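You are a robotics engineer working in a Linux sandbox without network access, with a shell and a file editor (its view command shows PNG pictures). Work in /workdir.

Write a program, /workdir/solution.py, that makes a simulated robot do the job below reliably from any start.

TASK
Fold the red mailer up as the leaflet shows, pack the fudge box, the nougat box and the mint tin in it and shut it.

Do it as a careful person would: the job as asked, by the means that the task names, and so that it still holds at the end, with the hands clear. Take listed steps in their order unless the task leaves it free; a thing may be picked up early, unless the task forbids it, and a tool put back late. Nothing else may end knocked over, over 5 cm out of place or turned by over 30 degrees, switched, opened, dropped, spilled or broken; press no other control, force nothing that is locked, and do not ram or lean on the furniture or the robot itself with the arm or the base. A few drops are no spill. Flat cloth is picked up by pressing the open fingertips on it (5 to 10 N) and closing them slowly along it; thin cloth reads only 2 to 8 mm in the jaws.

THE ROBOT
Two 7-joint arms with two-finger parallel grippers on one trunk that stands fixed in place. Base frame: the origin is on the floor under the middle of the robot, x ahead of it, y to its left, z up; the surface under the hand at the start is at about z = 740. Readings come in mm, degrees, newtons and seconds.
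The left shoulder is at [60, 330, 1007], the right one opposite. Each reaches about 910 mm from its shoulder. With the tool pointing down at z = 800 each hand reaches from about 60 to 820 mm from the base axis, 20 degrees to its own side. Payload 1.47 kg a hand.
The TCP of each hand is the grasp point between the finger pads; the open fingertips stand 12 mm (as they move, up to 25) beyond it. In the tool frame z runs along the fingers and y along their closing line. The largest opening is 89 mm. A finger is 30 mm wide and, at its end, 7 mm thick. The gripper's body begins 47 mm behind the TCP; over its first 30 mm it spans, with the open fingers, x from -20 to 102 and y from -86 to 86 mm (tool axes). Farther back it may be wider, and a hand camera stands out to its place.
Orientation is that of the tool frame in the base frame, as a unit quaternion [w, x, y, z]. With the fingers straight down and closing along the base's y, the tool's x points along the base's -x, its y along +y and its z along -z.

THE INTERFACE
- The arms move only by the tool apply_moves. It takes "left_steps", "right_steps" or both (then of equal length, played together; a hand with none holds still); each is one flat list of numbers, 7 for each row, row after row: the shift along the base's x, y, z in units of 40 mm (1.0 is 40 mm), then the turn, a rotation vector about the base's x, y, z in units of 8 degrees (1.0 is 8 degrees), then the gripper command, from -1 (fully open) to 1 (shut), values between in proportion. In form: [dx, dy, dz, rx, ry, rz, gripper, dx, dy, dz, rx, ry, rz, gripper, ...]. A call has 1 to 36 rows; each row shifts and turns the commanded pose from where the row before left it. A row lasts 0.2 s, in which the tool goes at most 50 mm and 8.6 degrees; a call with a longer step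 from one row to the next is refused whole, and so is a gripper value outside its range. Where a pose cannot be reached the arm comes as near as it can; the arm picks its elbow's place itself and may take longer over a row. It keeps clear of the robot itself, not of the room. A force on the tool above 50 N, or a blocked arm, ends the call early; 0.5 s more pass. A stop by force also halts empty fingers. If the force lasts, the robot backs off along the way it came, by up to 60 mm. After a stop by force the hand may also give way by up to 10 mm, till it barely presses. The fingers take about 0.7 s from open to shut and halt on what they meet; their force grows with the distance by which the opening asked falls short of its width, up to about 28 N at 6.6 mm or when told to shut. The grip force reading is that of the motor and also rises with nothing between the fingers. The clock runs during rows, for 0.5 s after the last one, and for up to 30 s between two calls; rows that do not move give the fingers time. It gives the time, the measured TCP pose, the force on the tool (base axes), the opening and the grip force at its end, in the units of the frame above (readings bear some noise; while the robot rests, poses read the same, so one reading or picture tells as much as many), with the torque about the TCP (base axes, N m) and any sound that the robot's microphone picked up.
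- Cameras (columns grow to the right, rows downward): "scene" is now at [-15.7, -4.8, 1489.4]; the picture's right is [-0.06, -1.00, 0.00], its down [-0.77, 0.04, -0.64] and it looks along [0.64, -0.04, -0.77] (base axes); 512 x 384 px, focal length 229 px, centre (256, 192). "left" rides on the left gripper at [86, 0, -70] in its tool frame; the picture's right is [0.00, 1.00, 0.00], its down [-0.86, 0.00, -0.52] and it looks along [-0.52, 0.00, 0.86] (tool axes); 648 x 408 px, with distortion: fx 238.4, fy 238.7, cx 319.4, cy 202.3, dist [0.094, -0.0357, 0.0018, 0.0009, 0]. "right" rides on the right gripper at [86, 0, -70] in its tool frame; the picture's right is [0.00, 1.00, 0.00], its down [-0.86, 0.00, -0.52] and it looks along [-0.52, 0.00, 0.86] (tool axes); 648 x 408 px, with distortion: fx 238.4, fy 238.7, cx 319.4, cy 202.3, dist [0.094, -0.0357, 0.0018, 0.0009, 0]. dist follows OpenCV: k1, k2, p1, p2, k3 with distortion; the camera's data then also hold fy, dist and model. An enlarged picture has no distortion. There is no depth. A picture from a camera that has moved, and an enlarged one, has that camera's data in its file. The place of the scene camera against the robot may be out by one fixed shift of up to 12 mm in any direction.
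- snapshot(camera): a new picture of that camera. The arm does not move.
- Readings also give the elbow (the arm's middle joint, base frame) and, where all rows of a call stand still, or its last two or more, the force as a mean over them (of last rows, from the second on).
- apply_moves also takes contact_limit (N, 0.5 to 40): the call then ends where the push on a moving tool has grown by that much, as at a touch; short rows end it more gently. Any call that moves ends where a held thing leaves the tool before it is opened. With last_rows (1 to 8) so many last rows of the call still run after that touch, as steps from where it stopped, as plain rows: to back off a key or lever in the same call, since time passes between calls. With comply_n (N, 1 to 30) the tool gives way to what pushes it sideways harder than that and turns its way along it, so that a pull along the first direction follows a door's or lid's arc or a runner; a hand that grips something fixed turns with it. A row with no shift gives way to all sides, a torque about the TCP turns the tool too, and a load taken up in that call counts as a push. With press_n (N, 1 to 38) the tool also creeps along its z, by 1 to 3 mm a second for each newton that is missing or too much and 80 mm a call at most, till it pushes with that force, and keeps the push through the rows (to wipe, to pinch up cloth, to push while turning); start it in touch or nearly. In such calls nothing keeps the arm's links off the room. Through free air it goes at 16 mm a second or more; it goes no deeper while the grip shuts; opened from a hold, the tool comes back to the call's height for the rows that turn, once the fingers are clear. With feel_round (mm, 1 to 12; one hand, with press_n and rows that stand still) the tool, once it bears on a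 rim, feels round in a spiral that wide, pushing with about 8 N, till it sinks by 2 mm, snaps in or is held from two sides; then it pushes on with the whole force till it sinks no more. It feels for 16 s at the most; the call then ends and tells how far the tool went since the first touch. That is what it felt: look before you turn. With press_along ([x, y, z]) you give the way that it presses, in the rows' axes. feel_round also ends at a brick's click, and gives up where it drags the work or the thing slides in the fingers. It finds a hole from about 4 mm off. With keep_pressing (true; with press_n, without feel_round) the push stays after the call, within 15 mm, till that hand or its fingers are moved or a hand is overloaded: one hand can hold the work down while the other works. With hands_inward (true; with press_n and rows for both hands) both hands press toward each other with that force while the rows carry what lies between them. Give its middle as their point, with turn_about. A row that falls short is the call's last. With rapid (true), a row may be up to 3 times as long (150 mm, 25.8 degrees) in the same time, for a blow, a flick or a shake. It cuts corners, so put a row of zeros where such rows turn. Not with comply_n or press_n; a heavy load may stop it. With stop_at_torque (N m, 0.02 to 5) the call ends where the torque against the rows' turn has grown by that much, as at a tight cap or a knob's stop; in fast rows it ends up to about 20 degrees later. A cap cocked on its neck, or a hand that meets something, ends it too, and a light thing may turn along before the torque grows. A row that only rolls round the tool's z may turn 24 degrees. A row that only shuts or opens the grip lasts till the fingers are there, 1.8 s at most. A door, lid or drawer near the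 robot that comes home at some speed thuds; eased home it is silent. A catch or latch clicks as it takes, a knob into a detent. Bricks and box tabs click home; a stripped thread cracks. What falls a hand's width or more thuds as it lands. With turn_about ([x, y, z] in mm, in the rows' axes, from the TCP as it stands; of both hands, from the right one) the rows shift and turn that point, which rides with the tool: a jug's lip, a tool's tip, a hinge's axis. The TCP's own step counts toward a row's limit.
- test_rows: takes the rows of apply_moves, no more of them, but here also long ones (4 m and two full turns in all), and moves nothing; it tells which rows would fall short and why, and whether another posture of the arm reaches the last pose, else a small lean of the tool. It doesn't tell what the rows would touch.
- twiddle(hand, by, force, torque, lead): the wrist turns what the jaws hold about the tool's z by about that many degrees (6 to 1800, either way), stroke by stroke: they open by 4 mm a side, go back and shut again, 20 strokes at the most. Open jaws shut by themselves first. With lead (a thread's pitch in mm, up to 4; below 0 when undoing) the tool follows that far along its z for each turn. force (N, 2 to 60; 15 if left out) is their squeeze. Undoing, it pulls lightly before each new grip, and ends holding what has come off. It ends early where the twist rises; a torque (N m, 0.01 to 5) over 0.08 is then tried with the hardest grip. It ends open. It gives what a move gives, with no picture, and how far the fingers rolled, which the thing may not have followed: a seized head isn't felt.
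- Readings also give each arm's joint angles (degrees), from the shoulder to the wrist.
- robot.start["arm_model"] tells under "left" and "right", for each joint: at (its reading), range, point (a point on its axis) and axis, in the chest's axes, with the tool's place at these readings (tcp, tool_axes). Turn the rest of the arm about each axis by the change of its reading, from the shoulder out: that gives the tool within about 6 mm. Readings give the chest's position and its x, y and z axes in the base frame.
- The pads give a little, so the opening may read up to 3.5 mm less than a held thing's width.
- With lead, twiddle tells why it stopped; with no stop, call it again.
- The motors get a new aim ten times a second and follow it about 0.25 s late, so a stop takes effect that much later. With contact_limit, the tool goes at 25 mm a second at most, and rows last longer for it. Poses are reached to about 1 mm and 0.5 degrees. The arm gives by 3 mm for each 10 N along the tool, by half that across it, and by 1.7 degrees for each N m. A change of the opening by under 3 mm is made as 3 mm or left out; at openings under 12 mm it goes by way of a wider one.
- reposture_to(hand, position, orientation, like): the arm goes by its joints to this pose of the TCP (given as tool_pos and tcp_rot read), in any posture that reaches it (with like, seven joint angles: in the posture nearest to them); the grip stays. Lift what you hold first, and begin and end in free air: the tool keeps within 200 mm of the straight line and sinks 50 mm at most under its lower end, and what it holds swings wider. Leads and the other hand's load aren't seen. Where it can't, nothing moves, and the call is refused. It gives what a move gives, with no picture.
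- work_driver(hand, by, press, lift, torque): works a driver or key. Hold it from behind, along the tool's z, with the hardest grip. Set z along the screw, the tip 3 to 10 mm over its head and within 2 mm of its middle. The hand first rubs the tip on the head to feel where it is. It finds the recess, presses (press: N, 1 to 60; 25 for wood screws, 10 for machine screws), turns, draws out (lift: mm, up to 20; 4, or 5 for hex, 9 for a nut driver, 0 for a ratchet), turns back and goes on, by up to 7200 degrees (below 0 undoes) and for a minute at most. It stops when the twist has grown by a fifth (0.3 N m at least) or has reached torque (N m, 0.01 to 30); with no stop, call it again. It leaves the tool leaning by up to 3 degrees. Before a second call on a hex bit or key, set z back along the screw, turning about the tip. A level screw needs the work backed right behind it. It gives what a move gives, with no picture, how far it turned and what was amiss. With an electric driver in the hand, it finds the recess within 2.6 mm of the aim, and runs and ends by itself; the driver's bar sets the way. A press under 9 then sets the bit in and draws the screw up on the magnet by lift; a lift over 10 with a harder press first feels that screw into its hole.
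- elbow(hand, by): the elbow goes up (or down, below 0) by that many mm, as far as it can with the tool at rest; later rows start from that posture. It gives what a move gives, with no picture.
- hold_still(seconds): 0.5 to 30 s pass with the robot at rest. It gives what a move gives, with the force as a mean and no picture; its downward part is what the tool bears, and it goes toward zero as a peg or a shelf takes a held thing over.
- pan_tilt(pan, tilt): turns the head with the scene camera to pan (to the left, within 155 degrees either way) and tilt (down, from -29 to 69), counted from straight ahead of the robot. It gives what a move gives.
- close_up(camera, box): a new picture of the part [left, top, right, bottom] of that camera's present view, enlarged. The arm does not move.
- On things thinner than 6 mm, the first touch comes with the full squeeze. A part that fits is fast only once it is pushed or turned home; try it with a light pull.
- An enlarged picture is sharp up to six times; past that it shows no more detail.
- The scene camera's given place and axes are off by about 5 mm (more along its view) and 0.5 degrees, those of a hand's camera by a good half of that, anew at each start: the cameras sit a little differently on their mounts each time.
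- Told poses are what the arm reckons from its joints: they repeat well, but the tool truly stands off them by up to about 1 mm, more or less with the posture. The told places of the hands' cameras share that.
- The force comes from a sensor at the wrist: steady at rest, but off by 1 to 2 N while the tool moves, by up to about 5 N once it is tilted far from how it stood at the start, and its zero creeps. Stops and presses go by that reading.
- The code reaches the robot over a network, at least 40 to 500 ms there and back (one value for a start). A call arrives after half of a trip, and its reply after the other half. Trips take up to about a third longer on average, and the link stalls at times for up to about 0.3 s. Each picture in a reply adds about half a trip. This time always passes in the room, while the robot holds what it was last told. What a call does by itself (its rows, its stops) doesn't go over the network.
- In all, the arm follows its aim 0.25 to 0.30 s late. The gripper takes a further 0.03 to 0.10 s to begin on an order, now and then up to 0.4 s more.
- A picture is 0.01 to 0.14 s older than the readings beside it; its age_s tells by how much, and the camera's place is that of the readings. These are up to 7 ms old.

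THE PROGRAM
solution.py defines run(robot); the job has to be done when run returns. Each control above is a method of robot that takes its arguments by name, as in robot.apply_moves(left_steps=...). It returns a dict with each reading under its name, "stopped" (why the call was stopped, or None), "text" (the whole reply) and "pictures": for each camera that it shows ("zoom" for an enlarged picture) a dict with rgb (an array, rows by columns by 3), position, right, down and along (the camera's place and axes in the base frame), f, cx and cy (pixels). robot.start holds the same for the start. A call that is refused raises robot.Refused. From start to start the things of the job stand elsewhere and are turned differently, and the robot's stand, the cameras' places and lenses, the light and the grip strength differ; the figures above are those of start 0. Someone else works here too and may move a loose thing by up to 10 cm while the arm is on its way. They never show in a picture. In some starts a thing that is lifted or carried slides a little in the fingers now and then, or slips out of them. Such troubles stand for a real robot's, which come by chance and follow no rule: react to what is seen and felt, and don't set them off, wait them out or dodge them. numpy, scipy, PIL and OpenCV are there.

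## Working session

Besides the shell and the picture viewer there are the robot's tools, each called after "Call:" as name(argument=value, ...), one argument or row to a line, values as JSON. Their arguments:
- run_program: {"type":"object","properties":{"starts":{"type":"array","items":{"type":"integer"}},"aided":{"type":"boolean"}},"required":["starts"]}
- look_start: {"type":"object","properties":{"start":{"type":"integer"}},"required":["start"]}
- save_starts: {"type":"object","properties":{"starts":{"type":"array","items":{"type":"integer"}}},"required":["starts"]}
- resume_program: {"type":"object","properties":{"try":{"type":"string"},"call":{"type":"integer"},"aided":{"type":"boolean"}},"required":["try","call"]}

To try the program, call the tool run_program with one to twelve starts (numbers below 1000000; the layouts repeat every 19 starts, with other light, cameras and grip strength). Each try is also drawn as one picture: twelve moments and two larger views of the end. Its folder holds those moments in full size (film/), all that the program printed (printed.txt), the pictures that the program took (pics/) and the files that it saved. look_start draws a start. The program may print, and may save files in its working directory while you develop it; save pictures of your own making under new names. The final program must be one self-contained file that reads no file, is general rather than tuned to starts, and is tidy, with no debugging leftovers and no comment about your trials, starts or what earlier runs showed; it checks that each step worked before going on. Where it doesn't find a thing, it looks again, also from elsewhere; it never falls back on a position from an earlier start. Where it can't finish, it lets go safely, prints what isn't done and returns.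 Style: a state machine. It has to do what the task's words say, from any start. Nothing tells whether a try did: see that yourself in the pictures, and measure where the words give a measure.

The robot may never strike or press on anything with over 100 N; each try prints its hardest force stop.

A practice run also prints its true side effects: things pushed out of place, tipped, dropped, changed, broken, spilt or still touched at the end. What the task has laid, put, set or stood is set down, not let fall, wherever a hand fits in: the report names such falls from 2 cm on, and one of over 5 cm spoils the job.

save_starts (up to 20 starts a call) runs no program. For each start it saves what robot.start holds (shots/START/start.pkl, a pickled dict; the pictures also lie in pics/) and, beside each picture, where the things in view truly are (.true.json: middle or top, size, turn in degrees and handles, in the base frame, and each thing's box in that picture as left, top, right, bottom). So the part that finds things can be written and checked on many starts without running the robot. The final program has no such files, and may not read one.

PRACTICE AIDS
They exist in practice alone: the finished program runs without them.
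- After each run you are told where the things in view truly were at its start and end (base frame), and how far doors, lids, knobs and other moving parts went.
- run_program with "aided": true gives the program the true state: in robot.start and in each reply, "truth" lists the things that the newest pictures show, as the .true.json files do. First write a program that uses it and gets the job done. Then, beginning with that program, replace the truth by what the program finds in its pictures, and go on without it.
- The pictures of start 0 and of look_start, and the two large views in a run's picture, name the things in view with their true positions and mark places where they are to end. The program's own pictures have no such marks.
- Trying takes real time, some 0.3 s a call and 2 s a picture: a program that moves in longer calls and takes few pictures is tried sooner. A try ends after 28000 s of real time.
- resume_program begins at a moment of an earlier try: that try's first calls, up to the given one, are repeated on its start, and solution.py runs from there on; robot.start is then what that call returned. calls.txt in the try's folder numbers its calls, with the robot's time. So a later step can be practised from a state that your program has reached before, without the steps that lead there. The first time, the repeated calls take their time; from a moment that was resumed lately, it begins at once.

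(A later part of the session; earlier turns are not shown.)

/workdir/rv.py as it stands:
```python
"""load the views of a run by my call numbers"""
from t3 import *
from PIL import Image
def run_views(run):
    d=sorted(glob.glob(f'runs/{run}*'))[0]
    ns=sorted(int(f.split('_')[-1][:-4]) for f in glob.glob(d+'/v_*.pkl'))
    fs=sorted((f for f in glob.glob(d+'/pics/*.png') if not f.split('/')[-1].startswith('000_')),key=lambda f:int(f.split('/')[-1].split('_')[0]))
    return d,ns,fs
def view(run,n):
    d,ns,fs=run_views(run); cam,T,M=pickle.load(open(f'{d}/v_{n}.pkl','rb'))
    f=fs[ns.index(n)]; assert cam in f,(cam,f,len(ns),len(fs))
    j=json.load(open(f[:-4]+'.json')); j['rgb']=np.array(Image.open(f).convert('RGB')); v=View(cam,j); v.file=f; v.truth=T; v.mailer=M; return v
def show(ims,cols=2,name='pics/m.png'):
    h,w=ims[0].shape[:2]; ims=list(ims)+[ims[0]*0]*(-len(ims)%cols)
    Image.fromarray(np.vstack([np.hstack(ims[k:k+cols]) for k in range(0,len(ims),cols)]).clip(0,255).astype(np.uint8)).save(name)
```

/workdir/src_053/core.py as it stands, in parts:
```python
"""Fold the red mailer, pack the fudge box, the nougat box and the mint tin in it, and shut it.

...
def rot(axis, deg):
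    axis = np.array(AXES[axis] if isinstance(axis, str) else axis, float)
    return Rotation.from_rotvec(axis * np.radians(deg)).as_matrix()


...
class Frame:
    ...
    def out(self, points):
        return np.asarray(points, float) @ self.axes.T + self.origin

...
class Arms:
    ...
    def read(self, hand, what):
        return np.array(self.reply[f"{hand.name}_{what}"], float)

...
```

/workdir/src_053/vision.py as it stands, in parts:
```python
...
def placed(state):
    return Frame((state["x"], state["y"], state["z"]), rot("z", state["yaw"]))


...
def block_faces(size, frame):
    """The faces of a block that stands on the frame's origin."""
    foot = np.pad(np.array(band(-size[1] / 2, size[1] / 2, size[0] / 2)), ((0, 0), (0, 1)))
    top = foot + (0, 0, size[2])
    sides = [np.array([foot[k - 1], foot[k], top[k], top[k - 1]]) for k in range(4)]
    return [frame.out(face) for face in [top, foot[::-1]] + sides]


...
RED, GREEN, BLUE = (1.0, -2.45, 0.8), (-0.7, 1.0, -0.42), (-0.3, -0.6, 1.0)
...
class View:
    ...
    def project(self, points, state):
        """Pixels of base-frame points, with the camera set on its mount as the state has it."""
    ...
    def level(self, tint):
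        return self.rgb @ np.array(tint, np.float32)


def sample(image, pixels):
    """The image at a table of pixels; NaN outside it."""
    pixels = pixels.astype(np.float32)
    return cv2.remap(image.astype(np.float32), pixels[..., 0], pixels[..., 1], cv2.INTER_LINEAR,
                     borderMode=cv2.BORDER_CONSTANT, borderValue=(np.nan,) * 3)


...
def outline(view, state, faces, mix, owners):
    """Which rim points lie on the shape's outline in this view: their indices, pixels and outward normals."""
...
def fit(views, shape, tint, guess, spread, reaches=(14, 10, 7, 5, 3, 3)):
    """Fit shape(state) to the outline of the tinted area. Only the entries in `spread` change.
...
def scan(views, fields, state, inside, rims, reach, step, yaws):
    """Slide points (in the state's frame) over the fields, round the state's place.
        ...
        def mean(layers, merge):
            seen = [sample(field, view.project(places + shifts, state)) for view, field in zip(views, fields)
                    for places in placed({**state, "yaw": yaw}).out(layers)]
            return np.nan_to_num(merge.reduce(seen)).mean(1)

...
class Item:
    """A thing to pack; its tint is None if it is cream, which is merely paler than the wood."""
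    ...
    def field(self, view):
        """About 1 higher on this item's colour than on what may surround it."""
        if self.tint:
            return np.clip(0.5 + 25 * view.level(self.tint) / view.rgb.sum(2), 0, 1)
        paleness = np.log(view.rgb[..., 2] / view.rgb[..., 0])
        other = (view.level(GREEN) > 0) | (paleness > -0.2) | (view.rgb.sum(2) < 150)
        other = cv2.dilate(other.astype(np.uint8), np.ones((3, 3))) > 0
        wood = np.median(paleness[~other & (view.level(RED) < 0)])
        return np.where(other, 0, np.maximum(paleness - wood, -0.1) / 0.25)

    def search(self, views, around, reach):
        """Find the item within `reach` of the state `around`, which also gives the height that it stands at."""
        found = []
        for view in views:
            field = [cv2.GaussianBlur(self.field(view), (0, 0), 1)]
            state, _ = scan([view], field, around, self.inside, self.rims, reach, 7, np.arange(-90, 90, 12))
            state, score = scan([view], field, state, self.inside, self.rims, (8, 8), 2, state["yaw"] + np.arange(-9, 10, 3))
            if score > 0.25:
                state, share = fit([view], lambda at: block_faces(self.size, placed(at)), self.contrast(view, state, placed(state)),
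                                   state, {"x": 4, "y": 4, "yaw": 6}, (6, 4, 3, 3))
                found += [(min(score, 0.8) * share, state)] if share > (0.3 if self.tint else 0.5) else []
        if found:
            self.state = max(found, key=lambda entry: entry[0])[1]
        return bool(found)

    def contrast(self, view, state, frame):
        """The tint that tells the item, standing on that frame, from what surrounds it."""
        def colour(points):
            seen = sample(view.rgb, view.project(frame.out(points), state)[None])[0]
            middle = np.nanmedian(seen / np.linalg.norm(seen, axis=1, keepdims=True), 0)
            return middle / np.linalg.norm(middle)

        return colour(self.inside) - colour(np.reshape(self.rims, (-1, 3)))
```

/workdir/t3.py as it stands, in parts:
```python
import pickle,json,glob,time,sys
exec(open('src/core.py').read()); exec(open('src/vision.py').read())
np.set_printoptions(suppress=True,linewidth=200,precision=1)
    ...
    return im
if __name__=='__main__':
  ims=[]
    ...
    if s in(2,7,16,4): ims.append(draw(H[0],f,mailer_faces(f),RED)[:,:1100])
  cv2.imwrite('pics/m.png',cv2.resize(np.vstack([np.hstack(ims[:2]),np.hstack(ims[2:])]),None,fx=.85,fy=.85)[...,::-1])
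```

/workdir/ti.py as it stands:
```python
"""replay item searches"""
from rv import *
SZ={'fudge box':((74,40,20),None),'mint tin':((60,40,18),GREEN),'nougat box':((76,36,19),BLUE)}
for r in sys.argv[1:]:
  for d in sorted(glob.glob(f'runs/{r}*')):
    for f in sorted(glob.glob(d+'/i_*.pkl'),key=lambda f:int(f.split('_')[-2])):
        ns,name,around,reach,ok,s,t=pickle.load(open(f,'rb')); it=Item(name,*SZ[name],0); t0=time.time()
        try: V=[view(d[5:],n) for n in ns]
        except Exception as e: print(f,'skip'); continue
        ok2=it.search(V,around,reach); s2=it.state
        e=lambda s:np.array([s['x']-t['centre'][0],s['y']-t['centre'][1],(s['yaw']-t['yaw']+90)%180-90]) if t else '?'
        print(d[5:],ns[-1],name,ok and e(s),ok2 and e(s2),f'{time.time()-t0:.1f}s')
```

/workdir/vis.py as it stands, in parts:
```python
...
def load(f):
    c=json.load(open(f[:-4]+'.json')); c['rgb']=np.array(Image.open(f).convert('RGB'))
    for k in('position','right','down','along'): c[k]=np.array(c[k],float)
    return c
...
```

View /workdir/runs/053_start103/film.png

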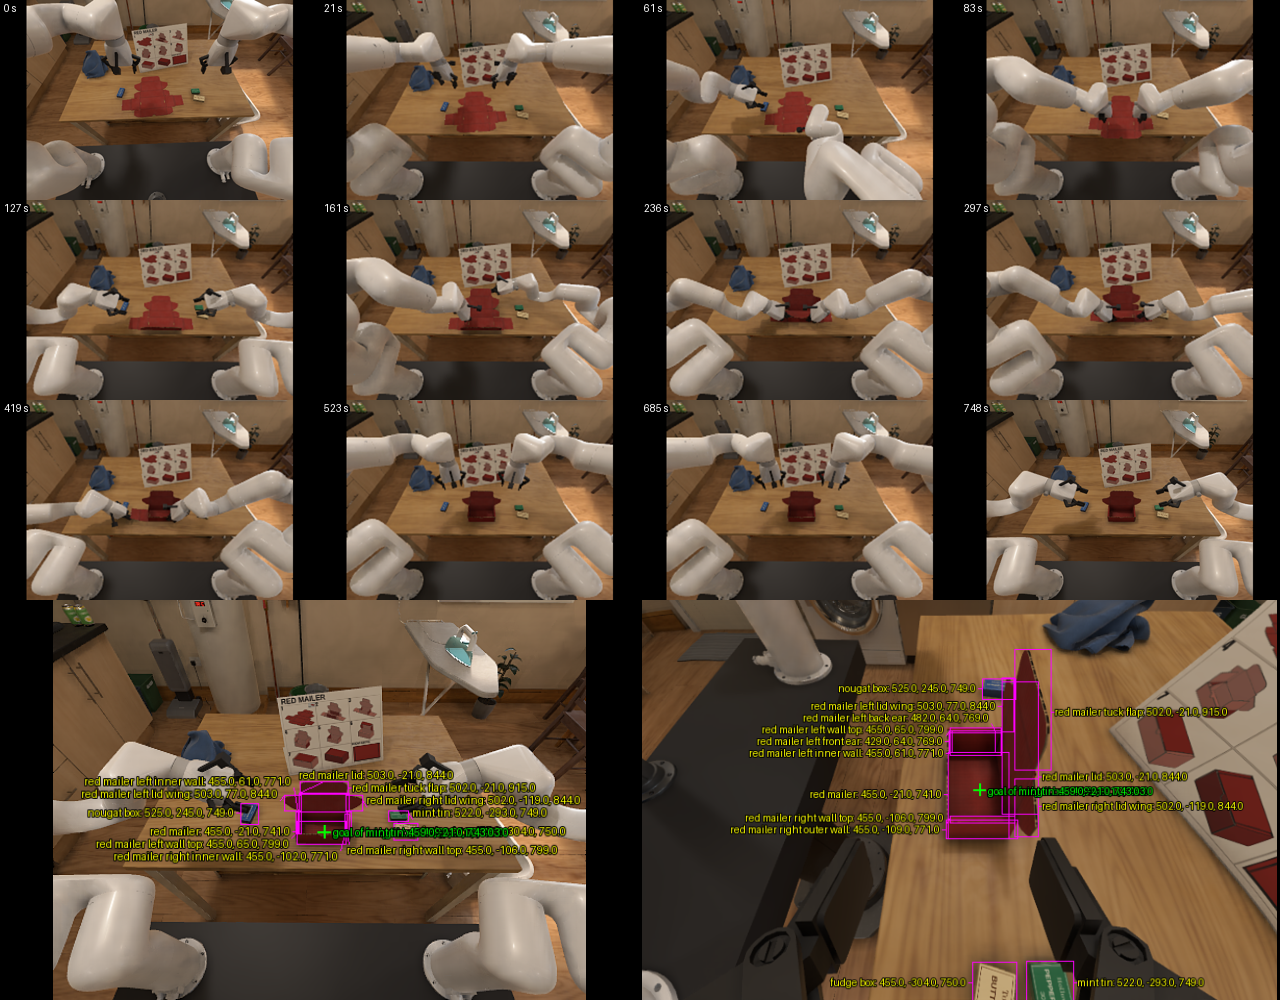

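```bash
cd /workdir && cat t3.py | head -30; cat runs/053_start103/pics/441_left.json; tail -22 runs/053_start103/calls.txt | cut -c1-150
cat > f1.py <<'E'
import json,sys,glob,numpy as np,cv2
from PIL import Image
exec(open('src/core.py').read()+open('src/vision.py').read())
np.set_printoptions(precision=2,suppress=True)
def V(f):
    j=json.load(open(f[:-4]+'.json')); j['rgb']=np.array(Image.open(f).convert('RGB')); v=View(f[:-4].split('_')[-1],j); v.file=f; return v
def show(ims,cols=2,name='pics/m.png'):
    h,w=ims[0].shape[:2]; ims=list(ims)+[ims[0]*0]*(-len(ims)%cols)
    Image.fromarray(np.vstack([np.hstack(ims[k:k+cols]) for k in range(0,len(ims),cols)]).clip(0,255).astype(np.uint8)).save(name)
if __name__=='__main__':
    it=Item("fudge box",(74,40,20),None,-1); ims=[]
    for n in ('014_right','442_right','446_right'):
        v=V(f'runs/053_start103/pics/{n}.png'); F=it.field(v)
        t={'x':455,'y':-304,'z':740,'yaw':-104}
        field=[cv2.GaussianBlur(F,(0,0),1)]
        s,sc=scan([v],field,t,it.inside,it.rims,(8,8),2,t['yaw']+np.arange(-9,10,3))
        px=v.project(placed(t).out(it.inside),t)
        print(n,s,sc,'inside',sample(field[0],px[None]).mean(),[sample(field[0],v.project(placed(t).out(np.array(r)),t)).mean(1) for r in it.rims], np.median(sample(v.rgb,px[None])[0],0))
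        print(fit([v],lambda at:block_faces(it.size,placed(at)),it.contrast(v,s,placed(s)),s,{"x":4,"y":4,"yaw":6},(6,4,3,3)))
        print(scan([v],field,{'x':605,'y':-21,'z':740,'yaw':0},it.inside,it.rims,(230,520),7,np.arange(-90,90,12)))
        ims+=[v.rgb,np.repeat((F*160+40)[...,None],3,2)]
    show(ims)
E
python3 f1.py
```

```text
import pickle,json,glob,time,sys
exec(open('src/core.py').read()); exec(open('src/vision.py').read())
np.set_printoptions(suppress=True,linewidth=200,precision=1)
def truth(s):
    T={}
    for f in glob.glob(f'shots/{s}/pics/*.true.json'):
        for t in json.load(open(f))['things']: T[t['name']]=t
    return T
def draw(view,state,faces,tint,k=2,reach=3):
    im=cv2.resize(np.clip(view.rgb,0,255).astype(np.uint8),None,fx=k,fy=k,interpolation=cv2.INTER_CUBIC)
    mix,ow=rim_weights(faces); ch,px,n=outline(view,state,faces,mix,ow)
    if len(ch):
        off=edge_offsets(view,tint,px,n,reach)
        for p,o in zip(px,off): cv2.circle(im,tuple(np.round((p+.5)*k-.5).astype(int)),1,(0,255,0) if abs(o)<1.5 else (0,128,255) if np.isfinite(o) else (255,255,0),-1)
    return im
if __name__=='__main__':
  ims=[]
  for s in range(19):
    S=pickle.load(open(f'shots/{s}/start.pkl','rb')); V=[View(c,p) for c,p in S['pictures'].items()]; m=truth(s)['red mailer']
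    t=time.time(); g,sc=search_mailer(V,dict(x=550,y=0,z=740,yaw=0),(300,350),90); t1=time.time()
    H=[v for v in V if v.camera!='scene']
    sp={'x':15,'y':15,'yaw':5,**{(c,n):(3 if n[0]=='s' else .4) for c in('left','right') for n in MOUNT}}
    f,sh=fit(H,mailer_faces,RED,g,sp)
    e=lambda g:np.array([g['x']-m['centre'][0],g['y']-m['centre'][1],g['yaw']-m['yaw']-90])
    print(s,e(g),round(sc,2),e(f),round(sh,2),round(t1-t,1),round(time.time()-t1,1),np.array([f[c,n] for c in('left','right') for n in MOUNT]))
    if s in(2,7,16,4): ims.append(draw(H[0],f,mailer_faces(f),RED)[:,:1100])
  cv2.imwrite('pics/m.png',cv2.resize(np.vstack([np.hstack(ims[:2]),np.hstack(ims[2:])]),None,fx=.85,fy=.85)[...,::-1])
{"position": [435.7, 118.6, 1043.4], "right": [-0.3409, 0.9401, -0.0005], "down": [0.8022, 0.2912, 0.5212], "along": [0.4901, 0.1773, -0.8534], "f": 238.4, "cx": 319.4, "cy": 202.3, "fy": 238.7, "dist": [0.094, -0.0357, 0.0018, 0.0009, 0], "model": "radial", "age_s": 0.029}381 716.0 s apply_moves
382 716.1 s snapshot
383 716.3 s snapshot
384 719.6 s apply_moves
385 722.2 s apply_moves
386 723.9 s apply_moves
387 725.1 s apply_moves
388 726.3 s reposture_to
389 726.4 s snapshot
390 726.5 s snapshot
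391 730.2 s apply_moves
392 730.3 s snapshot
393 730.5 s snapshot
394 733.8 s apply_moves
395 738.8 s apply_moves
396 738.9 s snapshot
397 739.1 s snapshot
398 742.4 s apply_moves
399 745.0 s apply_moves
400 746.7 s apply_moves
401 747.6 s apply_moves
402 748.4 s apply_moves
014_right {'x': np.float64(455.0), 'y': np.float64(-310.0), 'z': 740, 'yaw': np.int64(-107)} 1.0210118 inside 0.9260277 [array([0.86, 0.06], dtype=float32), array([-0.34, -0.08], dtype=float32), array([0.66, 0.04], dtype=float32), array([-0.22,  0.01], dtype=float32)] [146.68 117.6   81.22]
({'x': np.float64(454.0666340896346), 'y': np.float64(-309.06483109306794), 'z': 740, 'yaw': np.float64(-104.52986174122302)}, np.float64(0.4909090909090909))
({'x': np.float64(746.0), 'y': np.float64(89.0), 'z': 740, 'yaw': np.int64(78)}, np.float32(1.1136352))
442_right {'x': np.float64(457.0), 'y': np.float64(-308.0), 'z': 740, 'yaw': np.int64(-104)} 1.1281605 inside 0.9978017 [array([ 1.01, -0.04], dtype=float32), array([-0.29, -0.23], dtype=float32), array([ 0.02, -0.06], dtype=float32), array([-0.23, -0.15], dtype=float32)] [159.29 129.15  89.15]
({'x': np.float64(453.8426865296979), 'y': np.float64(-308.75897832697024), 'z': 740, 'yaw': np.float64(-104.04167038276039)}, np.float64(0.6724137931034483))
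({'x': np.float64(781.0), 'y': np.float64(-30.0), 'z': 740, 'yaw': np.int64(78)}, np.float32(1.2838066))
446_right {'x': np.float64(449.0), 'y': np.float64(-312.0), 'z': 740, 'yaw': np.int64(-113)} 0.0 inside nan [array([nan, nan], dtype=float32), array([nan, nan], dtype=float32), array([-0.05,   nan], dtype=float32), array([nan, nan], dtype=float32)] [nan nan nan]
({'x': np.float64(449.0), 'y': np.float64(-312.0), 'z': 740, 'yaw': np.int64(-113)}, 0.0)
({'x': np.float64(774.0), 'y': np.float64(-30.0), 'z': 740, 'yaw': np.int64(-90)}, np.float32(1.3574672))<string>:527: RuntimeWarning: All-NaN slice encountered
```

View /workdir/pics/m.png

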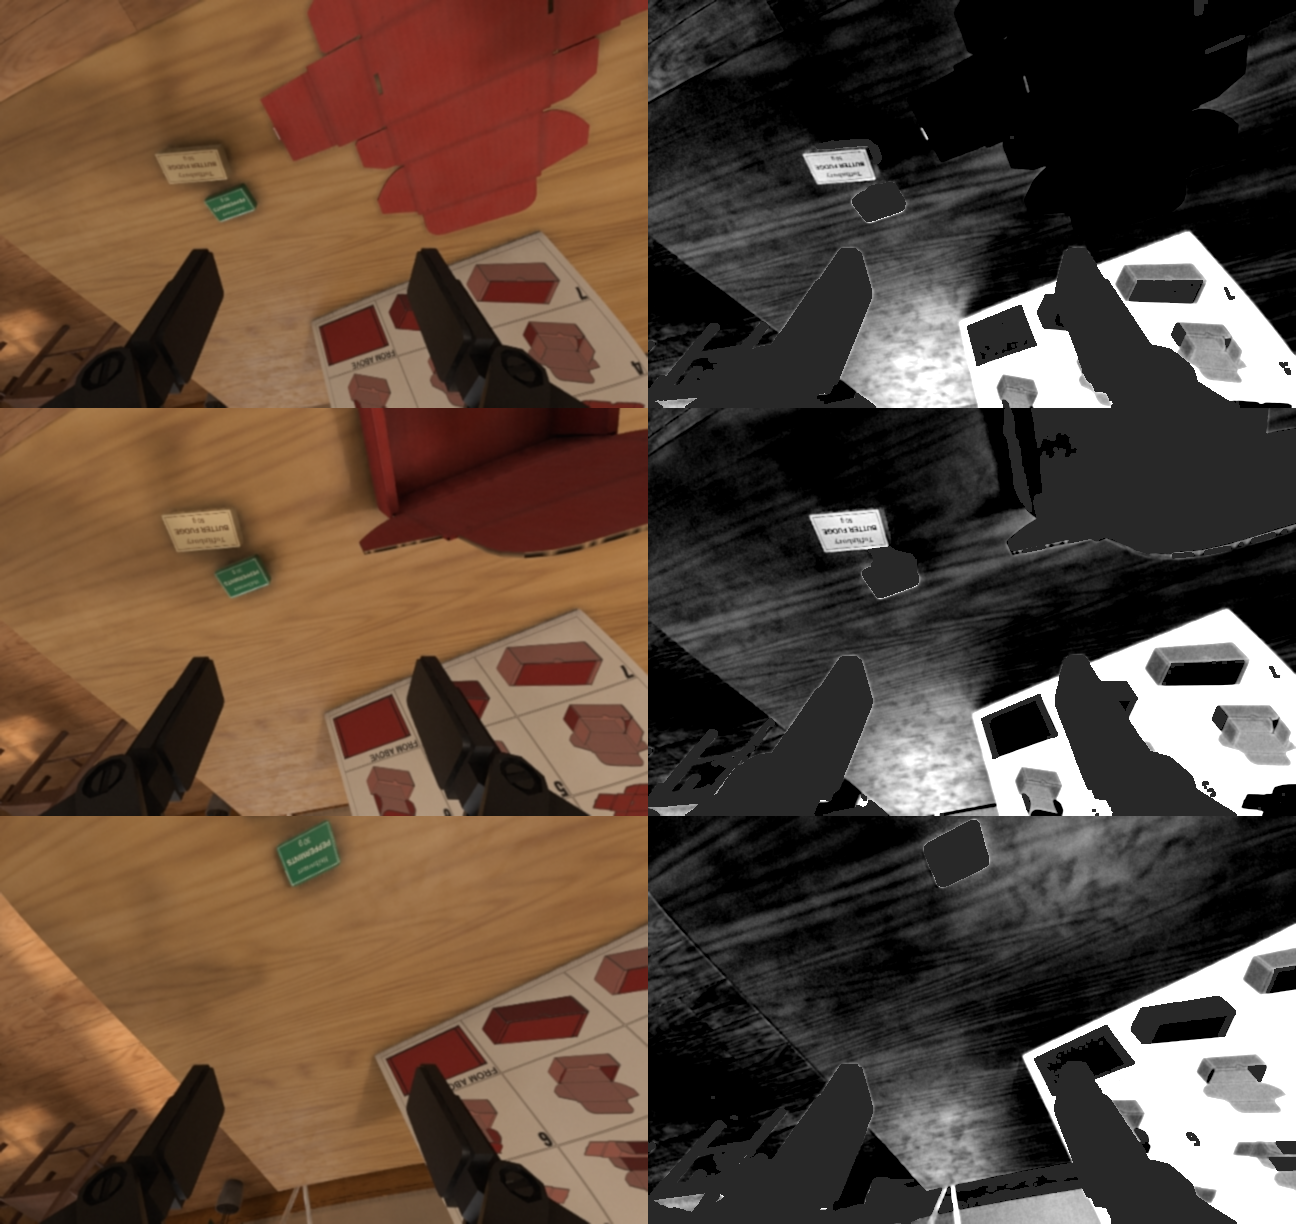

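```bash
cd /workdir && cat > f2.py <<'E'
from f1 import *
import re,warnings; warnings.simplefilter('ignore')
def truth(s):
    T={}
    for f in glob.glob(f'shots/{s%19}/pics/*.true.json'):
        for t in json.load(open(f))['things']: T[t['name']]=t
    return T
def survey_sets():
    seen={}
    for d in sorted(glob.glob('runs/0[45]*_start*')):
        s=int(d.split('start')[1])
        fs=sorted((f for f in glob.glob(d+'/pics/*.png') if not f.split('/')[-1].startswith('000_') and 'scene' not in f),key=lambda f:int(f.split('/')[-1].split('_')[0]))
        if int(d[5:8])>=44 and len(fs)>20 and int(fs[0].split('/')[-1].split('_')[0])<6: seen[s]=(d,fs)
    return seen
if __name__=='__main__':
  it=Item("fudge box",(74,40,20),None,-1)
  for s,(d,fs) in sorted(survey_sets().items()):
    T=truth(s); t=T['fudge box']; st=dict(x=t['centre'][0],y=t['centre'][1],z=740,yaw=t['yaw'])
    v=V(fs[5]); pal=np.log(v.rgb[...,2]/v.rgb[...,0]); gr=np.log(v.rgb[...,1]/v.rgb[...,0])
    other=(v.level(GREEN)>0)|(pal>-0.2)|(v.rgb.sum(2)<150)
    m=~other&(v.level(RED)<0); wood=np.median(pal[m])
    px=v.project(placed(st).out(it.inside),st)[None]
    l=T.get('mailer leaflet'); lp=np.nan
    if l:
        c=np.array(l['centre']); g=np.array([c+rot('z',l['yaw'])@(a,0,0)+(0,0,b) for a in np.linspace(-100,100,15) for b in np.linspace(-110,0,10)])
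        q=sample(pal,v.project(g,{})[None])[0]; br=sample(v.rgb.sum(2),v.project(g,{})[None])[0]
        ok=np.isfinite(q)&(br>250); lp=np.median(q[ok]) if ok.any() else np.nan
    print(s,fs[5][5:],'wood %.2f fudge %.2f (%+.2f) leaflet %.2f (%+.2f)'%(wood,np.nanmedian(sample(pal,px)),np.nanmedian(sample(pal,px))-wood,lp,lp-wood),'bright',np.nanmedian(sample(v.rgb.sum(2),px)).round(),np.median(v.rgb.sum(2)[m]).round())
E
python3 f2.py
```

```text
1 049_start1/pics/014_right.png wood -0.66 fudge -0.37 (+0.29) leaflet nan (+nan) bright 402.0 323.0
4 044_start4/pics/014_right.png wood -0.74 fudge -0.51 (+0.23) leaflet nan (+nan) bright 390.0 329.0
5 047_start5/pics/014_right.png wood -0.72 fudge -0.39 (+0.33) leaflet nan (+nan) bright 572.0 401.0
6 049_start6/pics/014_right.png wood -0.70 fudge -0.43 (+0.28) leaflet nan (+nan) bright 487.0 379.0
7 049_start7/pics/014_right.png wood -0.76 fudge -0.46 (+0.30) leaflet nan (+nan) bright 425.0 321.0
8 049_start8/pics/014_right.png wood -0.79 fudge -0.51 (+0.28) leaflet nan (+nan) bright 420.0 292.0
9 049_start9/pics/015_right.png wood -0.73 fudge -0.47 (+0.26) leaflet nan (+nan) bright 398.0 323.0
10 047_start10/pics/014_right.png wood -0.76 fudge -0.48 (+0.28) leaflet nan (+nan) bright 420.0 365.0
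12 049_start12/pics/015_right.png wood -0.70 fudge -0.48 (+0.22) leaflet nan (+nan) bright 391.0 334.0
13 049_start13/pics/014_right.png wood -0.67 fudge -0.40 (+0.27) leaflet nan (+nan) bright 412.0 332.0
16 049_start16/pics/014_right.png wood -0.83 fudge -0.55 (+0.27) leaflet nan (+nan) bright 460.0 370.0
19 050_start19/pics/014_right.png wood -0.78 fudge -0.52 (+0.26) leaflet nan (+nan) bright 491.0 406.0
21 050_start21/pics/015_right.png wood -0.69 fudge -0.40 (+0.29) leaflet nan (+nan) bright 537.0 377.0
22 050_start22/pics/014_right.png wood -0.73 fudge -0.45 (+0.28) leaflet nan (+nan) bright 503.0 398.0
23 050_start23/pics/015_right.png wood -0.73 fudge -0.50 (+0.23) leaflet nan (+nan) bright 378.0 341.0
29 050_start29/pics/014_right.png wood -0.68 fudge -0.50 (+0.18) leaflet nan (+nan) bright 381.0 388.0
30 050_start30/pics/014_right.png wood -0.70 fudge -0.41 (+0.29) leaflet nan (+nan) bright 529.0 423.0
33 050_start33/pics/014_right.png wood -0.66 fudge -0.40 (+0.25) leaflet nan (+nan) bright 399.0 308.0
34 050_start34/pics/014_right.png wood -0.69 fudge -0.48 (+0.21) leaflet nan (+nan) bright 474.0 414.0
36 050_start36/pics/014_right.png wood -0.80 fudge -0.43 (+0.36) leaflet nan (+nan) bright 597.0 423.0
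37 050_start37/pics/014_right.png wood -0.81 fudge -0.53 (+0.28) leaflet nan (+nan) bright 413.0 351.0
101 053_start101/pics/014_right.png wood -0.72 fudge -0.43 (+0.29) leaflet nan (+nan) bright 435.0 337.0
102 053_start102/pics/014_right.png wood -0.70 fudge -0.42 (+0.28) leaflet nan (+nan) bright 474.0 337.0
103 053_start103/pics/014_right.png wood -0.84 fudge -0.59 (+0.25) leaflet nan (+nan) bright 346.0 305.0
104 053_start104/pics/014_right.png wood -0.71 fudge -0.47 (+0.24) leaflet nan (+nan) bright 455.0 398.0
105 053_start105/pics/014_right.png wood -0.74 fudge -0.54 (+0.21) leaflet nan (+nan) bright 410.0 376.0
106 053_start106/pics/014_right.png wood -0.78 fudge -0.51 (+0.27) leaflet nan (+nan) bright 404.0 324.0
107 053_start107/pics/014_right.png wood -0.76 fudge -0.52 (+0.24) leaflet nan (+nan) bright 451.0 373.0
108 053_start108/pics/014_right.png wood -0.72 fudge -0.46 (+0.25) leaflet nan (+nan) bright 421.0 339.0
109 053_start109/pics/014_right.png wood -0.84 fudge -0.57 (+0.27) leaflet nan (+nan) bright 504.0 422.0
110 053_start110/pics/014_right.png wood -0.73 fudge -0.46 (+0.27) leaflet nan (+nan) bright 435.0 376.0
```

```bash
cd /workdir && nproc && cat > f3.py <<'E'
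from f2 import *
from multiprocessing import Pool
it=Item("fudge box",(74,40,20),None,-1)
def field(view):
    paleness=np.log(view.rgb[...,2]/view.rgb[...,0])
    other=(view.level(GREEN)>0)|(view.rgb.sum(2)<150)
    wood=np.median(paleness[~other&(paleness<-0.45)&(view.level(RED)<0)])
    return paleness-wood,other
def job(a):
    s,d,f=a
    T=truth(s); t=T['fudge box']; m=T['red mailer']
    v=V(f); p,other=field(v)
    other=cv2.dilate((other|(p>0.46)).astype(np.uint8),np.ones((3,3)))>0
    F=cv2.GaussianBlur(np.where(other,0,np.clip(p,-0.1,0.25)/0.25).astype(np.float32),(0,0),1); F0=F.copy()
    out=[]
    for k in range(4):
        st,_=scan([v],[F],dict(x=m['centre'][0]+150,y=m['centre'][1],z=740,yaw=0),it.inside,it.rims,(230,520),7,np.arange(-90,90,12))
        st,sc=scan([v],[F0],st,it.inside,it.rims,(8,8),2,st['yaw']+np.arange(-9,10,3))
        s2,sh=fit([v],lambda at:block_faces(it.size,placed(at)),it.contrast(v,st,placed(st)),st,{"x":4,"y":4,"yaw":6},(6,4,3,3))
        s3,sh3=fit([v],lambda at:block_faces(it.size,placed(at))[:1],it.contrast(v,st,placed(st)),st,{"x":4,"y":4,"yaw":6},(6,4,3,3))
        e=np.hypot(s2['x']-t['centre'][0],s2['y']-t['centre'][1])
        out.append((e<15,round(float(sc),2),round(float(sh),2),round(float(sh3),2),round(e,1),round(np.hypot(s3['x']-t['centre'][0],s3['y']-t['centre'][1]),1)))
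        cv2.fillPoly(F,[np.round(v.project(block_faces(it.size,placed(st))[0],st)).astype(np.int32)],0)
    return s,f,out,cv2.resize(np.repeat((F0*160+60)[...,None],3,2),None,fx=.4,fy=.4)
if __name__=='__main__':
    A=[(s,d,fs[k]) for s,(d,fs) in sorted(survey_sets().items()) for k in (5,)]
    R=Pool(4).map(job,A)
    for s,f,out,im in R: print(s,' | '.join(('T' if o[0] else 'f')+' %.2f %.2f %.2f'%o[1:4]+(' e %.1f %.1f'%o[4:] if o[0] else '') for o in out))
    show([r[3] for r in R],6)
E
time OMP_NUM_THREADS=1 python3 f3.py
```

```text
2
1 T 0.86 0.72 0.63 e 5.4 4.1 | f 0.53 0.00 0.13 | f 0.40 0.33 0.26 | f 0.28 0.00 0.00
4 T 0.97 0.68 0.98 e 4.5 4.6 | f 0.51 0.00 0.09 | f 0.24 0.34 0.55 | f 0.24 0.31 0.54
5 T 1.10 0.60 0.98 e 2.4 2.3 | f 0.89 0.14 0.24 | f 0.86 0.11 0.39 | f 0.43 0.00 0.00
6 T 1.09 0.74 1.00 e 1.6 1.6 | f 0.84 0.20 0.26 | f 0.70 0.31 0.39 | f 0.57 0.00 0.35
7 T 1.04 0.58 1.00 e 2.1 2.1 | f 0.43 0.00 0.50 | f 0.31 0.00 0.00 | f 0.23 0.29 0.11
8 T 1.06 0.48 1.00 e 2.6 2.3 | f 0.36 0.00 0.50 | f 0.22 0.00 0.00 | f 0.30 0.00 0.11
9 T 0.97 0.74 1.00 e 5.7 5.7 | f 0.74 0.43 0.46 | f 0.59 0.16 0.46 | f 0.66 0.10 0.26
10 T 1.01 0.77 1.00 e 2.3 2.5 | f 0.59 0.00 0.00 | f 0.57 0.00 0.17 | f 0.37 0.11 0.37
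12 T 0.97 0.86 0.74 e 3.0 3.1 | f 0.44 0.00 0.00 | f 0.37 0.00 0.00 | T 0.96 0.86 0.74 e 3.0 3.2
13 T 0.91 0.58 1.00 e 1.6 1.8 | f 0.71 0.20 0.28 | f 0.73 0.29 0.49 | f 0.62 0.07 0.37
16 T 1.20 0.77 1.00 e 4.2 3.6 | f 0.39 0.00 0.11 | f 0.25 0.17 0.41 | T 1.20 0.77 1.00 e 4.2 3.6
19 T 1.11 0.52 1.00 e 6.4 3.6 | f 0.82 0.11 0.41 | f 0.37 0.09 0.30 | f 0.35 0.00 0.00
21 T 0.96 0.53 1.00 e 3.7 1.9 | f 0.51 0.00 0.00 | f 0.20 0.00 0.00 | T 0.82 0.53 1.00 e 3.5 1.9
22 T 0.95 0.70 1.00 e 2.7 2.5 | f 0.65 0.13 0.17 | f 0.68 0.30 0.41 | f 0.58 0.07 0.39
23 T 1.01 0.57 1.00 e 4.1 4.3 | f 0.44 0.00 0.00 | f 0.27 0.26 0.43 | f 0.24 0.39 0.30
29 T 1.01 0.79 1.00 e 5.8 5.8 | f 0.50 0.00 0.00 | f 0.46 0.00 0.00 | f 0.19 0.00 0.00
30 T 1.08 0.51 1.00 e 2.5 2.5 | f 0.41 0.00 0.22 | f 0.26 0.00 0.00 | f 0.25 0.00 0.13
33 T 1.01 0.73 1.00 e 3.1 3.2 | f 0.44 0.00 0.27 | f 0.27 0.11 0.20 | f 0.39 0.00 0.00
34 T 0.88 0.70 1.00 e 4.4 4.0 | f 0.44 0.00 0.11 | f 0.32 0.42 0.50 | f 0.37 0.00 0.00
36 T 1.15 0.53 1.00 e 2.9 2.9 | T 1.17 0.53 1.00 e 2.9 2.9 | T 1.17 0.53 1.00 e 2.9 2.9 | T 1.17 0.53 1.00 e 2.9 2.9
37 T 0.99 0.70 0.85 e 2.7 2.8 | f 0.37 0.00 0.13 | f 0.39 0.05 0.26 | f 0.13 0.00 0.00
101 T 0.91 0.74 1.00 e 1.5 1.0 | f 0.74 0.15 0.28 | f 0.74 0.00 0.37 | f 0.57 0.09 0.13
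102 T 0.99 0.75 1.00 e 7.1 3.6 | f 0.73 0.40 0.43 | f 0.67 0.00 0.33 | f 0.57 0.07 0.39
103 T 0.93 0.48 1.00 e 5.1 4.4 | f 0.38 0.00 0.30 | f 0.30 0.00 0.35 | f 0.22 0.12 0.17
104 T 1.04 0.89 1.00 e 3.5 4.1 | f 0.48 0.00 0.00 | f 0.48 0.00 0.39 | f 0.31 0.00 0.00
105 T 0.93 0.86 0.96 e 1.8 1.7 | f 0.42 0.15 0.15 | f 0.35 0.00 0.50 | f 0.25 0.37 0.35
106 T 1.07 0.47 1.00 e 4.7 4.1 | f 0.44 0.00 0.00 | f 0.23 0.37 0.50 | f 0.24 0.00 0.39
107 T 0.94 0.73 0.96 e 3.0 3.1 | f 0.43 0.00 0.00 | f 0.34 0.00 0.00 | f 0.39 0.00 0.39
108 T 0.99 0.79 0.74 e 6.8 7.2 | f 0.82 0.22 0.35 | f 0.62 0.00 0.35 | f 0.65 0.09 0.41
109 f 0.76 0.00 0.12 | T 0.78 0.57 1.00 e 3.3 3.3 | f 0.27 0.00 0.00 | f 0.29 0.20 0.20
110 T 0.98 0.74 1.00 e 4.9 4.5 | f 0.74 0.19 0.22 | f 0.54 0.17 0.30 | f 0.56 0.00 0.00
real	0m42.303s
user	1m11.871s
sys	0m11.268s
```

View /workdir/pics/m.png

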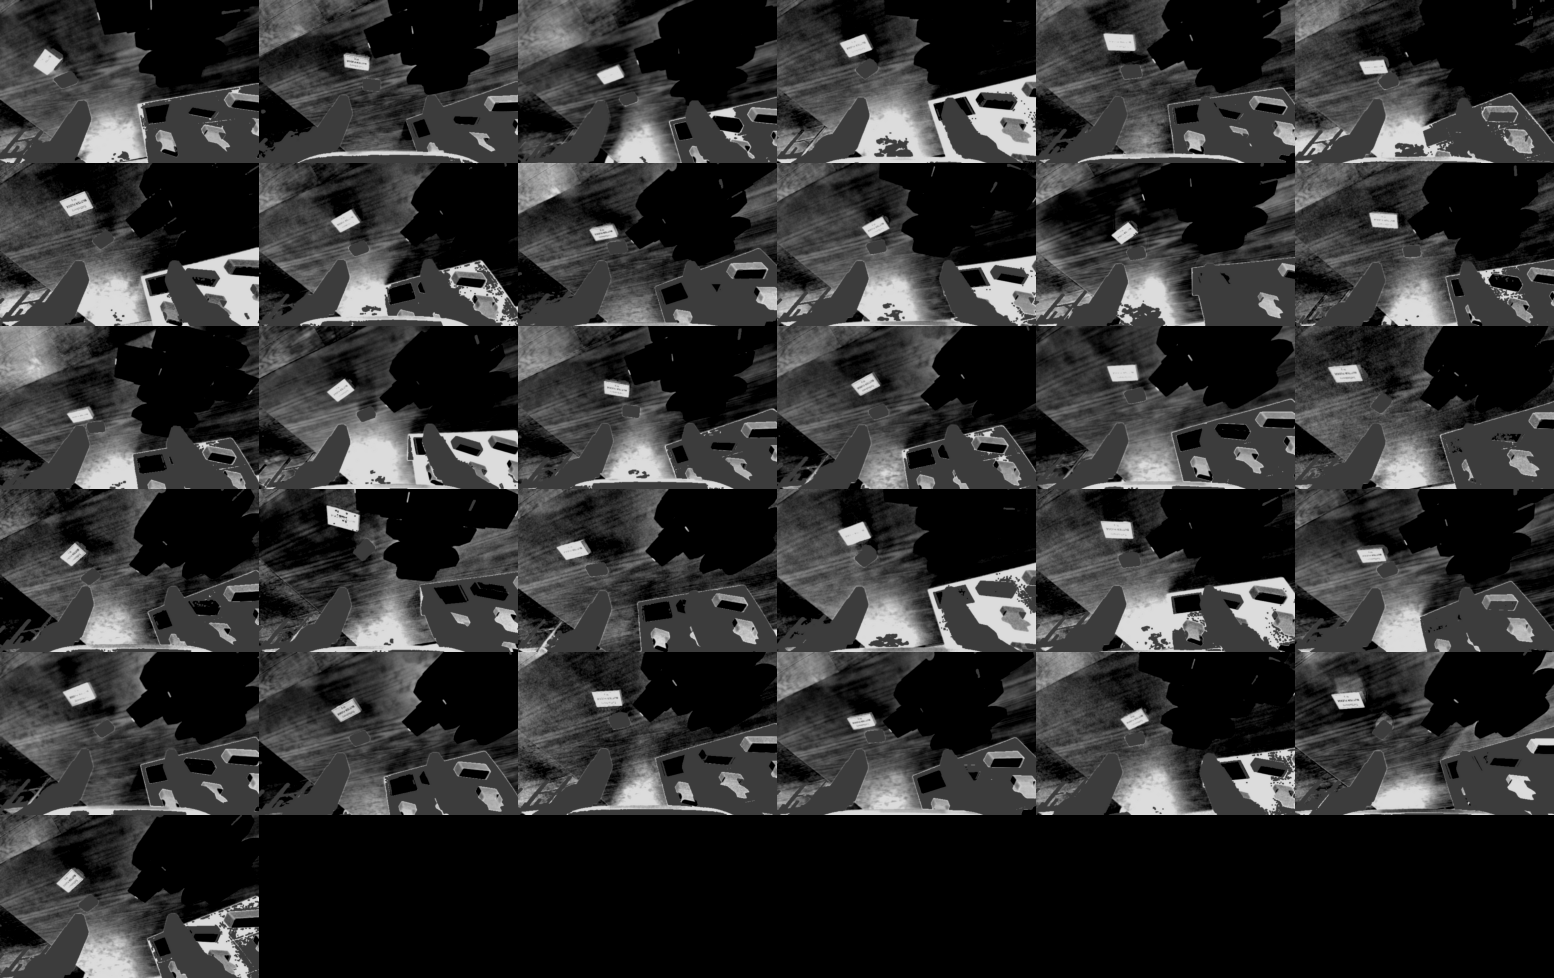

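```bash
cd /workdir && python3 - <<'E'
s=open('src/vision.py').read()
a=s.index('        paleness = np.log(view.rgb[..., 2]'); b=s.index('    def contrast(')
s=s[:a]+'''        paleness = np.log(view.rgb[..., 2] / view.rgb[..., 0])
        other = (view.level(GREEN) > 0) | (paleness > -0.15) | (view.rgb.sum(2) < 150)
        other = cv2.dilate(other.astype(np.uint8), np.ones((3, 3))) > 0
        wood = np.median(paleness[~other & (paleness < -0.45) & (view.level(RED) < 0)])
        return np.where(other, 0, np.clip(paleness - wood, -0.1, 0.25) / 0.25)

    def search(self, views, around, reach):
        """Find the item within `reach` of the state `around`, which also gives the height that it stands at."""
        found = [match for view in views if (match := self.match(view, around, reach))]
        if found:
            self.state = max(found, key=lambda match: match[0])[1]
        return bool(found)

    def match(self, view, around, reach):
        """Try the likeliest places in turn, till one has the item's outline. Returns its merit and state, or None.

        The cream box's sides look like wood when they lie in the shade, so its top alone will do too.
        """
        field = cv2.GaussianBlur(self.field(view), (0, 0), 1)
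        untried = field.copy()
        for _ in range(4):
            start, _ = scan([view], [untried], around, self.inside, self.rims, reach, 7, np.arange(-90, 90, 12))
            start, score = scan([view], [field], start, self.inside, self.rims, (8, 8), 2, start["yaw"] + np.arange(-9, 10, 3))
            if score < 0.25:
                break
            tint = self.contrast(view, start, placed(start))
            state, share = max((fit([view], lambda at: block_faces(self.size, placed(at))[:faces], tint, start,
                                    {"x": 4, "y": 4, "yaw": 6}, (6, 4, 3, 3)) for faces in ((6,) if self.tint else (6, 1))),
                               key=lambda result: result[1])
            if share > (0.3 if self.tint else 0.6):
                return min(score, 0.8) * share, state
            top = view.project(block_faces(self.size, placed(start))[0], start)
            cv2.fillPoly(untried, [np.round(top).astype(np.int32)], 0)
        return None

'''+s[b:]
open('src/vision.py','w').write(s)
E
cat > f4.py <<'E'
from f2 import *
from multiprocessing import Pool
SZ={'fudge box':((74,40,20),None),'mint tin':((60,40,18),GREEN),'nougat box':((76,36,19),BLUE)}
def job(a):
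    s,d,fs=a; T=truth(s); m=T['red mailer']; o=str(s)
    for n in SZ:
      for cx,reach in ((40,(170,450)),(150,(230,520))):
        it=Item(n,*SZ[n],0); t=T[n]
        ok=it.search([V(fs[4]),V(fs[5])],dict(x=m['centre'][0]+cx,y=m['centre'][1],z=740,yaw=0),reach)
        o+=' %s %s'%(n[:3],'%.0f'%np.hypot(it.state['x']-t['centre'][0],it.state['y']-t['centre'][1]) if ok else 'MISS')
    return o
if __name__=='__main__':
    for o in Pool(2).map(job,[(s,d,fs) for s,(d,fs) in sorted(survey_sets().items())]): print(o)
E
time OMP_NUM_THREADS=1 python3 f4.py; time OMP_NUM_THREADS=1 python3 ti.py 049 050 2>&1 | grep -E "fudge" | awk '{$1=$1};1' | cut -c1-110
```

```text
1 fud 5 fud 5 min 3 min 3 nou 4 nou 4
4 fud 5 fud 5 min 6 min 6 nou 3 nou 3
5 fud 2 fud 2 min 2 min 2 nou 5 nou 5
6 fud 2 fud 2 min 4 min 4 nou 2 nou 2
7 fud 2 fud 2 min 5 min 5 nou 0 nou 0
8 fud 2 fud 2 min 3 min 3 nou 2 nou 1
9 fud 6 fud 6 min 5 min 5 nou 3 nou 3
10 fud 2 fud 2 min 6 min 5 nou 5 nou 5
12 fud 3 fud 3 min 5 min 6 nou 5 nou 5
13 fud 2 fud 2 min 5 min 5 nou 1 nou 2
16 fud 4 fud 4 min 3 min 5 nou 3 nou 3
19 fud 3 fud 4 min 3 min 3 nou 2 nou 1
21 fud 2 fud 2 min 1 min 1 nou 7 nou 7
22 fud 3 fud 3 min 2 min 1 nou 3 nou 3
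23 fud 4 fud 4 min 5 min 4 nou 5 nou 5
29 fud 6 fud 6 min 8 min 8 nou 2 nou 2
30 fud 3 fud 3 min 5 min 5 nou 1 nou 1
33 fud 3 fud 3 min 3 min 3 nou 5 nou 5
34 fud 4 fud 4 min 6 min 6 nou 6 nou 6
36 fud 3 fud 3 min 2 min 2 nou 2 nou 2
37 fud 3 fud 3 min 4 min 5 nou 5 nou 5
101 fud 1 fud 1 min 1 min 1 nou 2 nou 2
102 fud 4 fud 4 min 4 min 4 nou 4 nou 4
103 fud 5 fud 4 min 4 min 4 nou 2 nou 2
104 fud 3 fud 4 min 6 min 6 nou 2 nou 2
105 fud 2 fud 2 min 1 min 2 nou 3 nou 3
106 fud 4 fud 4 min 6 min 6 nou 2 nou 2
107 fud 3 fud 3 min 5 min 5 nou 3 nou 3
108 fud 7 fud 7 min 5 min 5 nou 5 nou 5
109 fud 3 fud 3 min 2 min 2 nou 2 nou 2
110 fud 5 fud 5 min 4 min 4 nou 2 nou 2
049_start1 12 fudge box [-1.7 -0.8 -0.5] [-1.7 -0.8 -0.5] 1.5s
049_start1 283 fudge box [-1.5 -0.9 -0.2] False 0.1s
049_start12 12 fudge box [0.1 0.3 0.5] [0.1 0.3 0.5] 0.7s
049_start13 12 fudge box [-0.4 -0.5 -0. ] [-0.7 -0.3 -0.3] 1.5s
049_start16 12 fudge box [1.6 0.7 0.6] [1.3 0.9 0.4] 0.7s
049_start16 292 fudge box [1.4 0.5 0.4] False 0.2s
049_start6 12 fudge box [-0.6 0.2 0.2] [-0.6 0.4 0.3] 1.8s
049_start6 303 fudge box [-0.2 -0.3 0.3] False 0.4s
049_start7 12 fudge box [ 0.4 -3.4 -0. ] [-0.1 -2.6 -0.2] 1.1s
049_start7 298 fudge box [-1.6 -1. 0.4] False 0.4s
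049_start8 12 fudge box False [-0.2 -1.2 0.2] 1.1s
049_start9 12 fudge box [-0.6 1. -0.3] [-0.6 0.9 -0.4] 1.1s
049_start9 299 fudge box [-1.3 1.7 -0.2] False 0.2s
050_start19 12 fudge box [ 0.3 -0.4 0.5] [-0.1 0. 0.3] 1.1s
050_start19 242 fudge box False False 0.1s
050_start19 244 fudge box [0.2 0.1 0.1] [0.2 0.3 0.2] 0.1s
050_start19 261 fudge box [ 1.3 -1.6 0.5] [0.7 3. 0.2] 0.1s
050_start21 12 fudge box [-0.4 0.3 -0. ] [-0.9 0.6 -0.3] 0.7s
050_start21 239 fudge box False False 0.1s
050_start21 241 fudge box [ 0.3 0.5 -0.2] [ 0.3 0.9 -0.3] 0.1s
050_start21 258 fudge box [-0.4 -0.8 0.1] [-0.4 -0.8 0.1] 0.1s
050_start22 12 fudge box [ 0.3 -2.5 0.2] [ 0.2 -2.2 0.4] 0.7s
050_start22 251 fudge box False False 0.1s
050_start22 253 fudge box [-0.5 -2. 0.5] [-0.6 -1.8 0.5] 0.1s
050_start22 270 fudge box [-1.8 -2.8 -0.3] [-1.8 -2.8 -0.3] 0.1s
050_start23 12 fudge box [ 1.5 0.9 -0.1] [ 1.4 1.5 -0.1] 0.7s
050_start23 234 fudge box False False 0.1s
050_start23 236 fudge box [ 1.4 -1.4 0.1] [ 1.5 -1.1 0.1] 0.1s
050_start23 254 fudge box [ 2.7 -1.3 0.5] [ 2.7 -1.3 0.6] 0.1s
050_start29 12 fudge box [ 2.4 2. -0.2] [ 2.2 2.1 -0.2] 1.1s
050_start29 251 fudge box False False 0.1s
050_start29 253 fudge box [ 2.3 1. -0.2] [ 2.3 1. -0.2] 0.2s
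050_start29 270 fudge box [ 2.9 0. -0.5] [ 2.9 0. -0.5] 0.2s
050_start30 12 fudge box [ 0.4 -0.5 -0.3] [ 0.1 -0. -0.3] 0.8s
050_start30 257 fudge box False False 0.1s
050_start30 259 fudge box [-0.6 -0.5 -0.3] [-0.3 0.2 -0.1] 0.1s
050_start30 277 fudge box [-0.3 -1.1 -0.2] [-0.3 -1.1 -0.2] 0.1s
050_start33 12 fudge box [ 1.4 -2.1 -0.4] [ 0.9 -1.8 -0.2] 1.1s
050_start33 265 fudge box False False 0.1s
050_start33 267 fudge box [-0.7 -1. -0.1] [-0.7 -1. -0.1] 0.1s
050_start33 285 fudge box [-1. -0.5 0.5] [-1. -0.5 0.6] 0.1s
050_start34 12 fudge box [-0.3 1. 0.4] [-0.3 1. 0.4] 1.1s
050_start34 252 fudge box False False 0.1s
050_start34 254 fudge box [0.2 0.7 0.5] [0.1 0.9 0.5] 0.1s
050_start34 271 fudge box [ 1.4 -0.5 0.5] [ 1.4 -0.5 0.5] 0.1s
050_start36 12 fudge box [1.2 0.9 0.4] [1.2 0.9 0.1] 0.7s
050_start36 265 fudge box False False 0.1s
050_start36 267 fudge box [-0.1 0.3 0. ] [-0.1 0.4 0. ] 0.1s
050_start36 285 fudge box [ 0.9 -0.5 -0.1] [ 0.9 -0.5 -0.1] 0.1s
050_start37 12 fudge box [-0.5 2.2 -0. ] [-0.7 2.2 -0.3] 1.1s
050_start37 247 fudge box False False 0.1s
050_start37 249 fudge box [-0.3 0.6 0. ] [-0.3 0.6 -0. ] 0.1s
050_start37 266 fudge box [ 0.9 -0.8 -0.2] [ 0.9 -0.7 -0.5] 0.1s
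real	2m8.893s
user	3m40.410s
sys	0m34.283s

real	0m58.374s
user	0m53.577s
sys	0m4.622s
```

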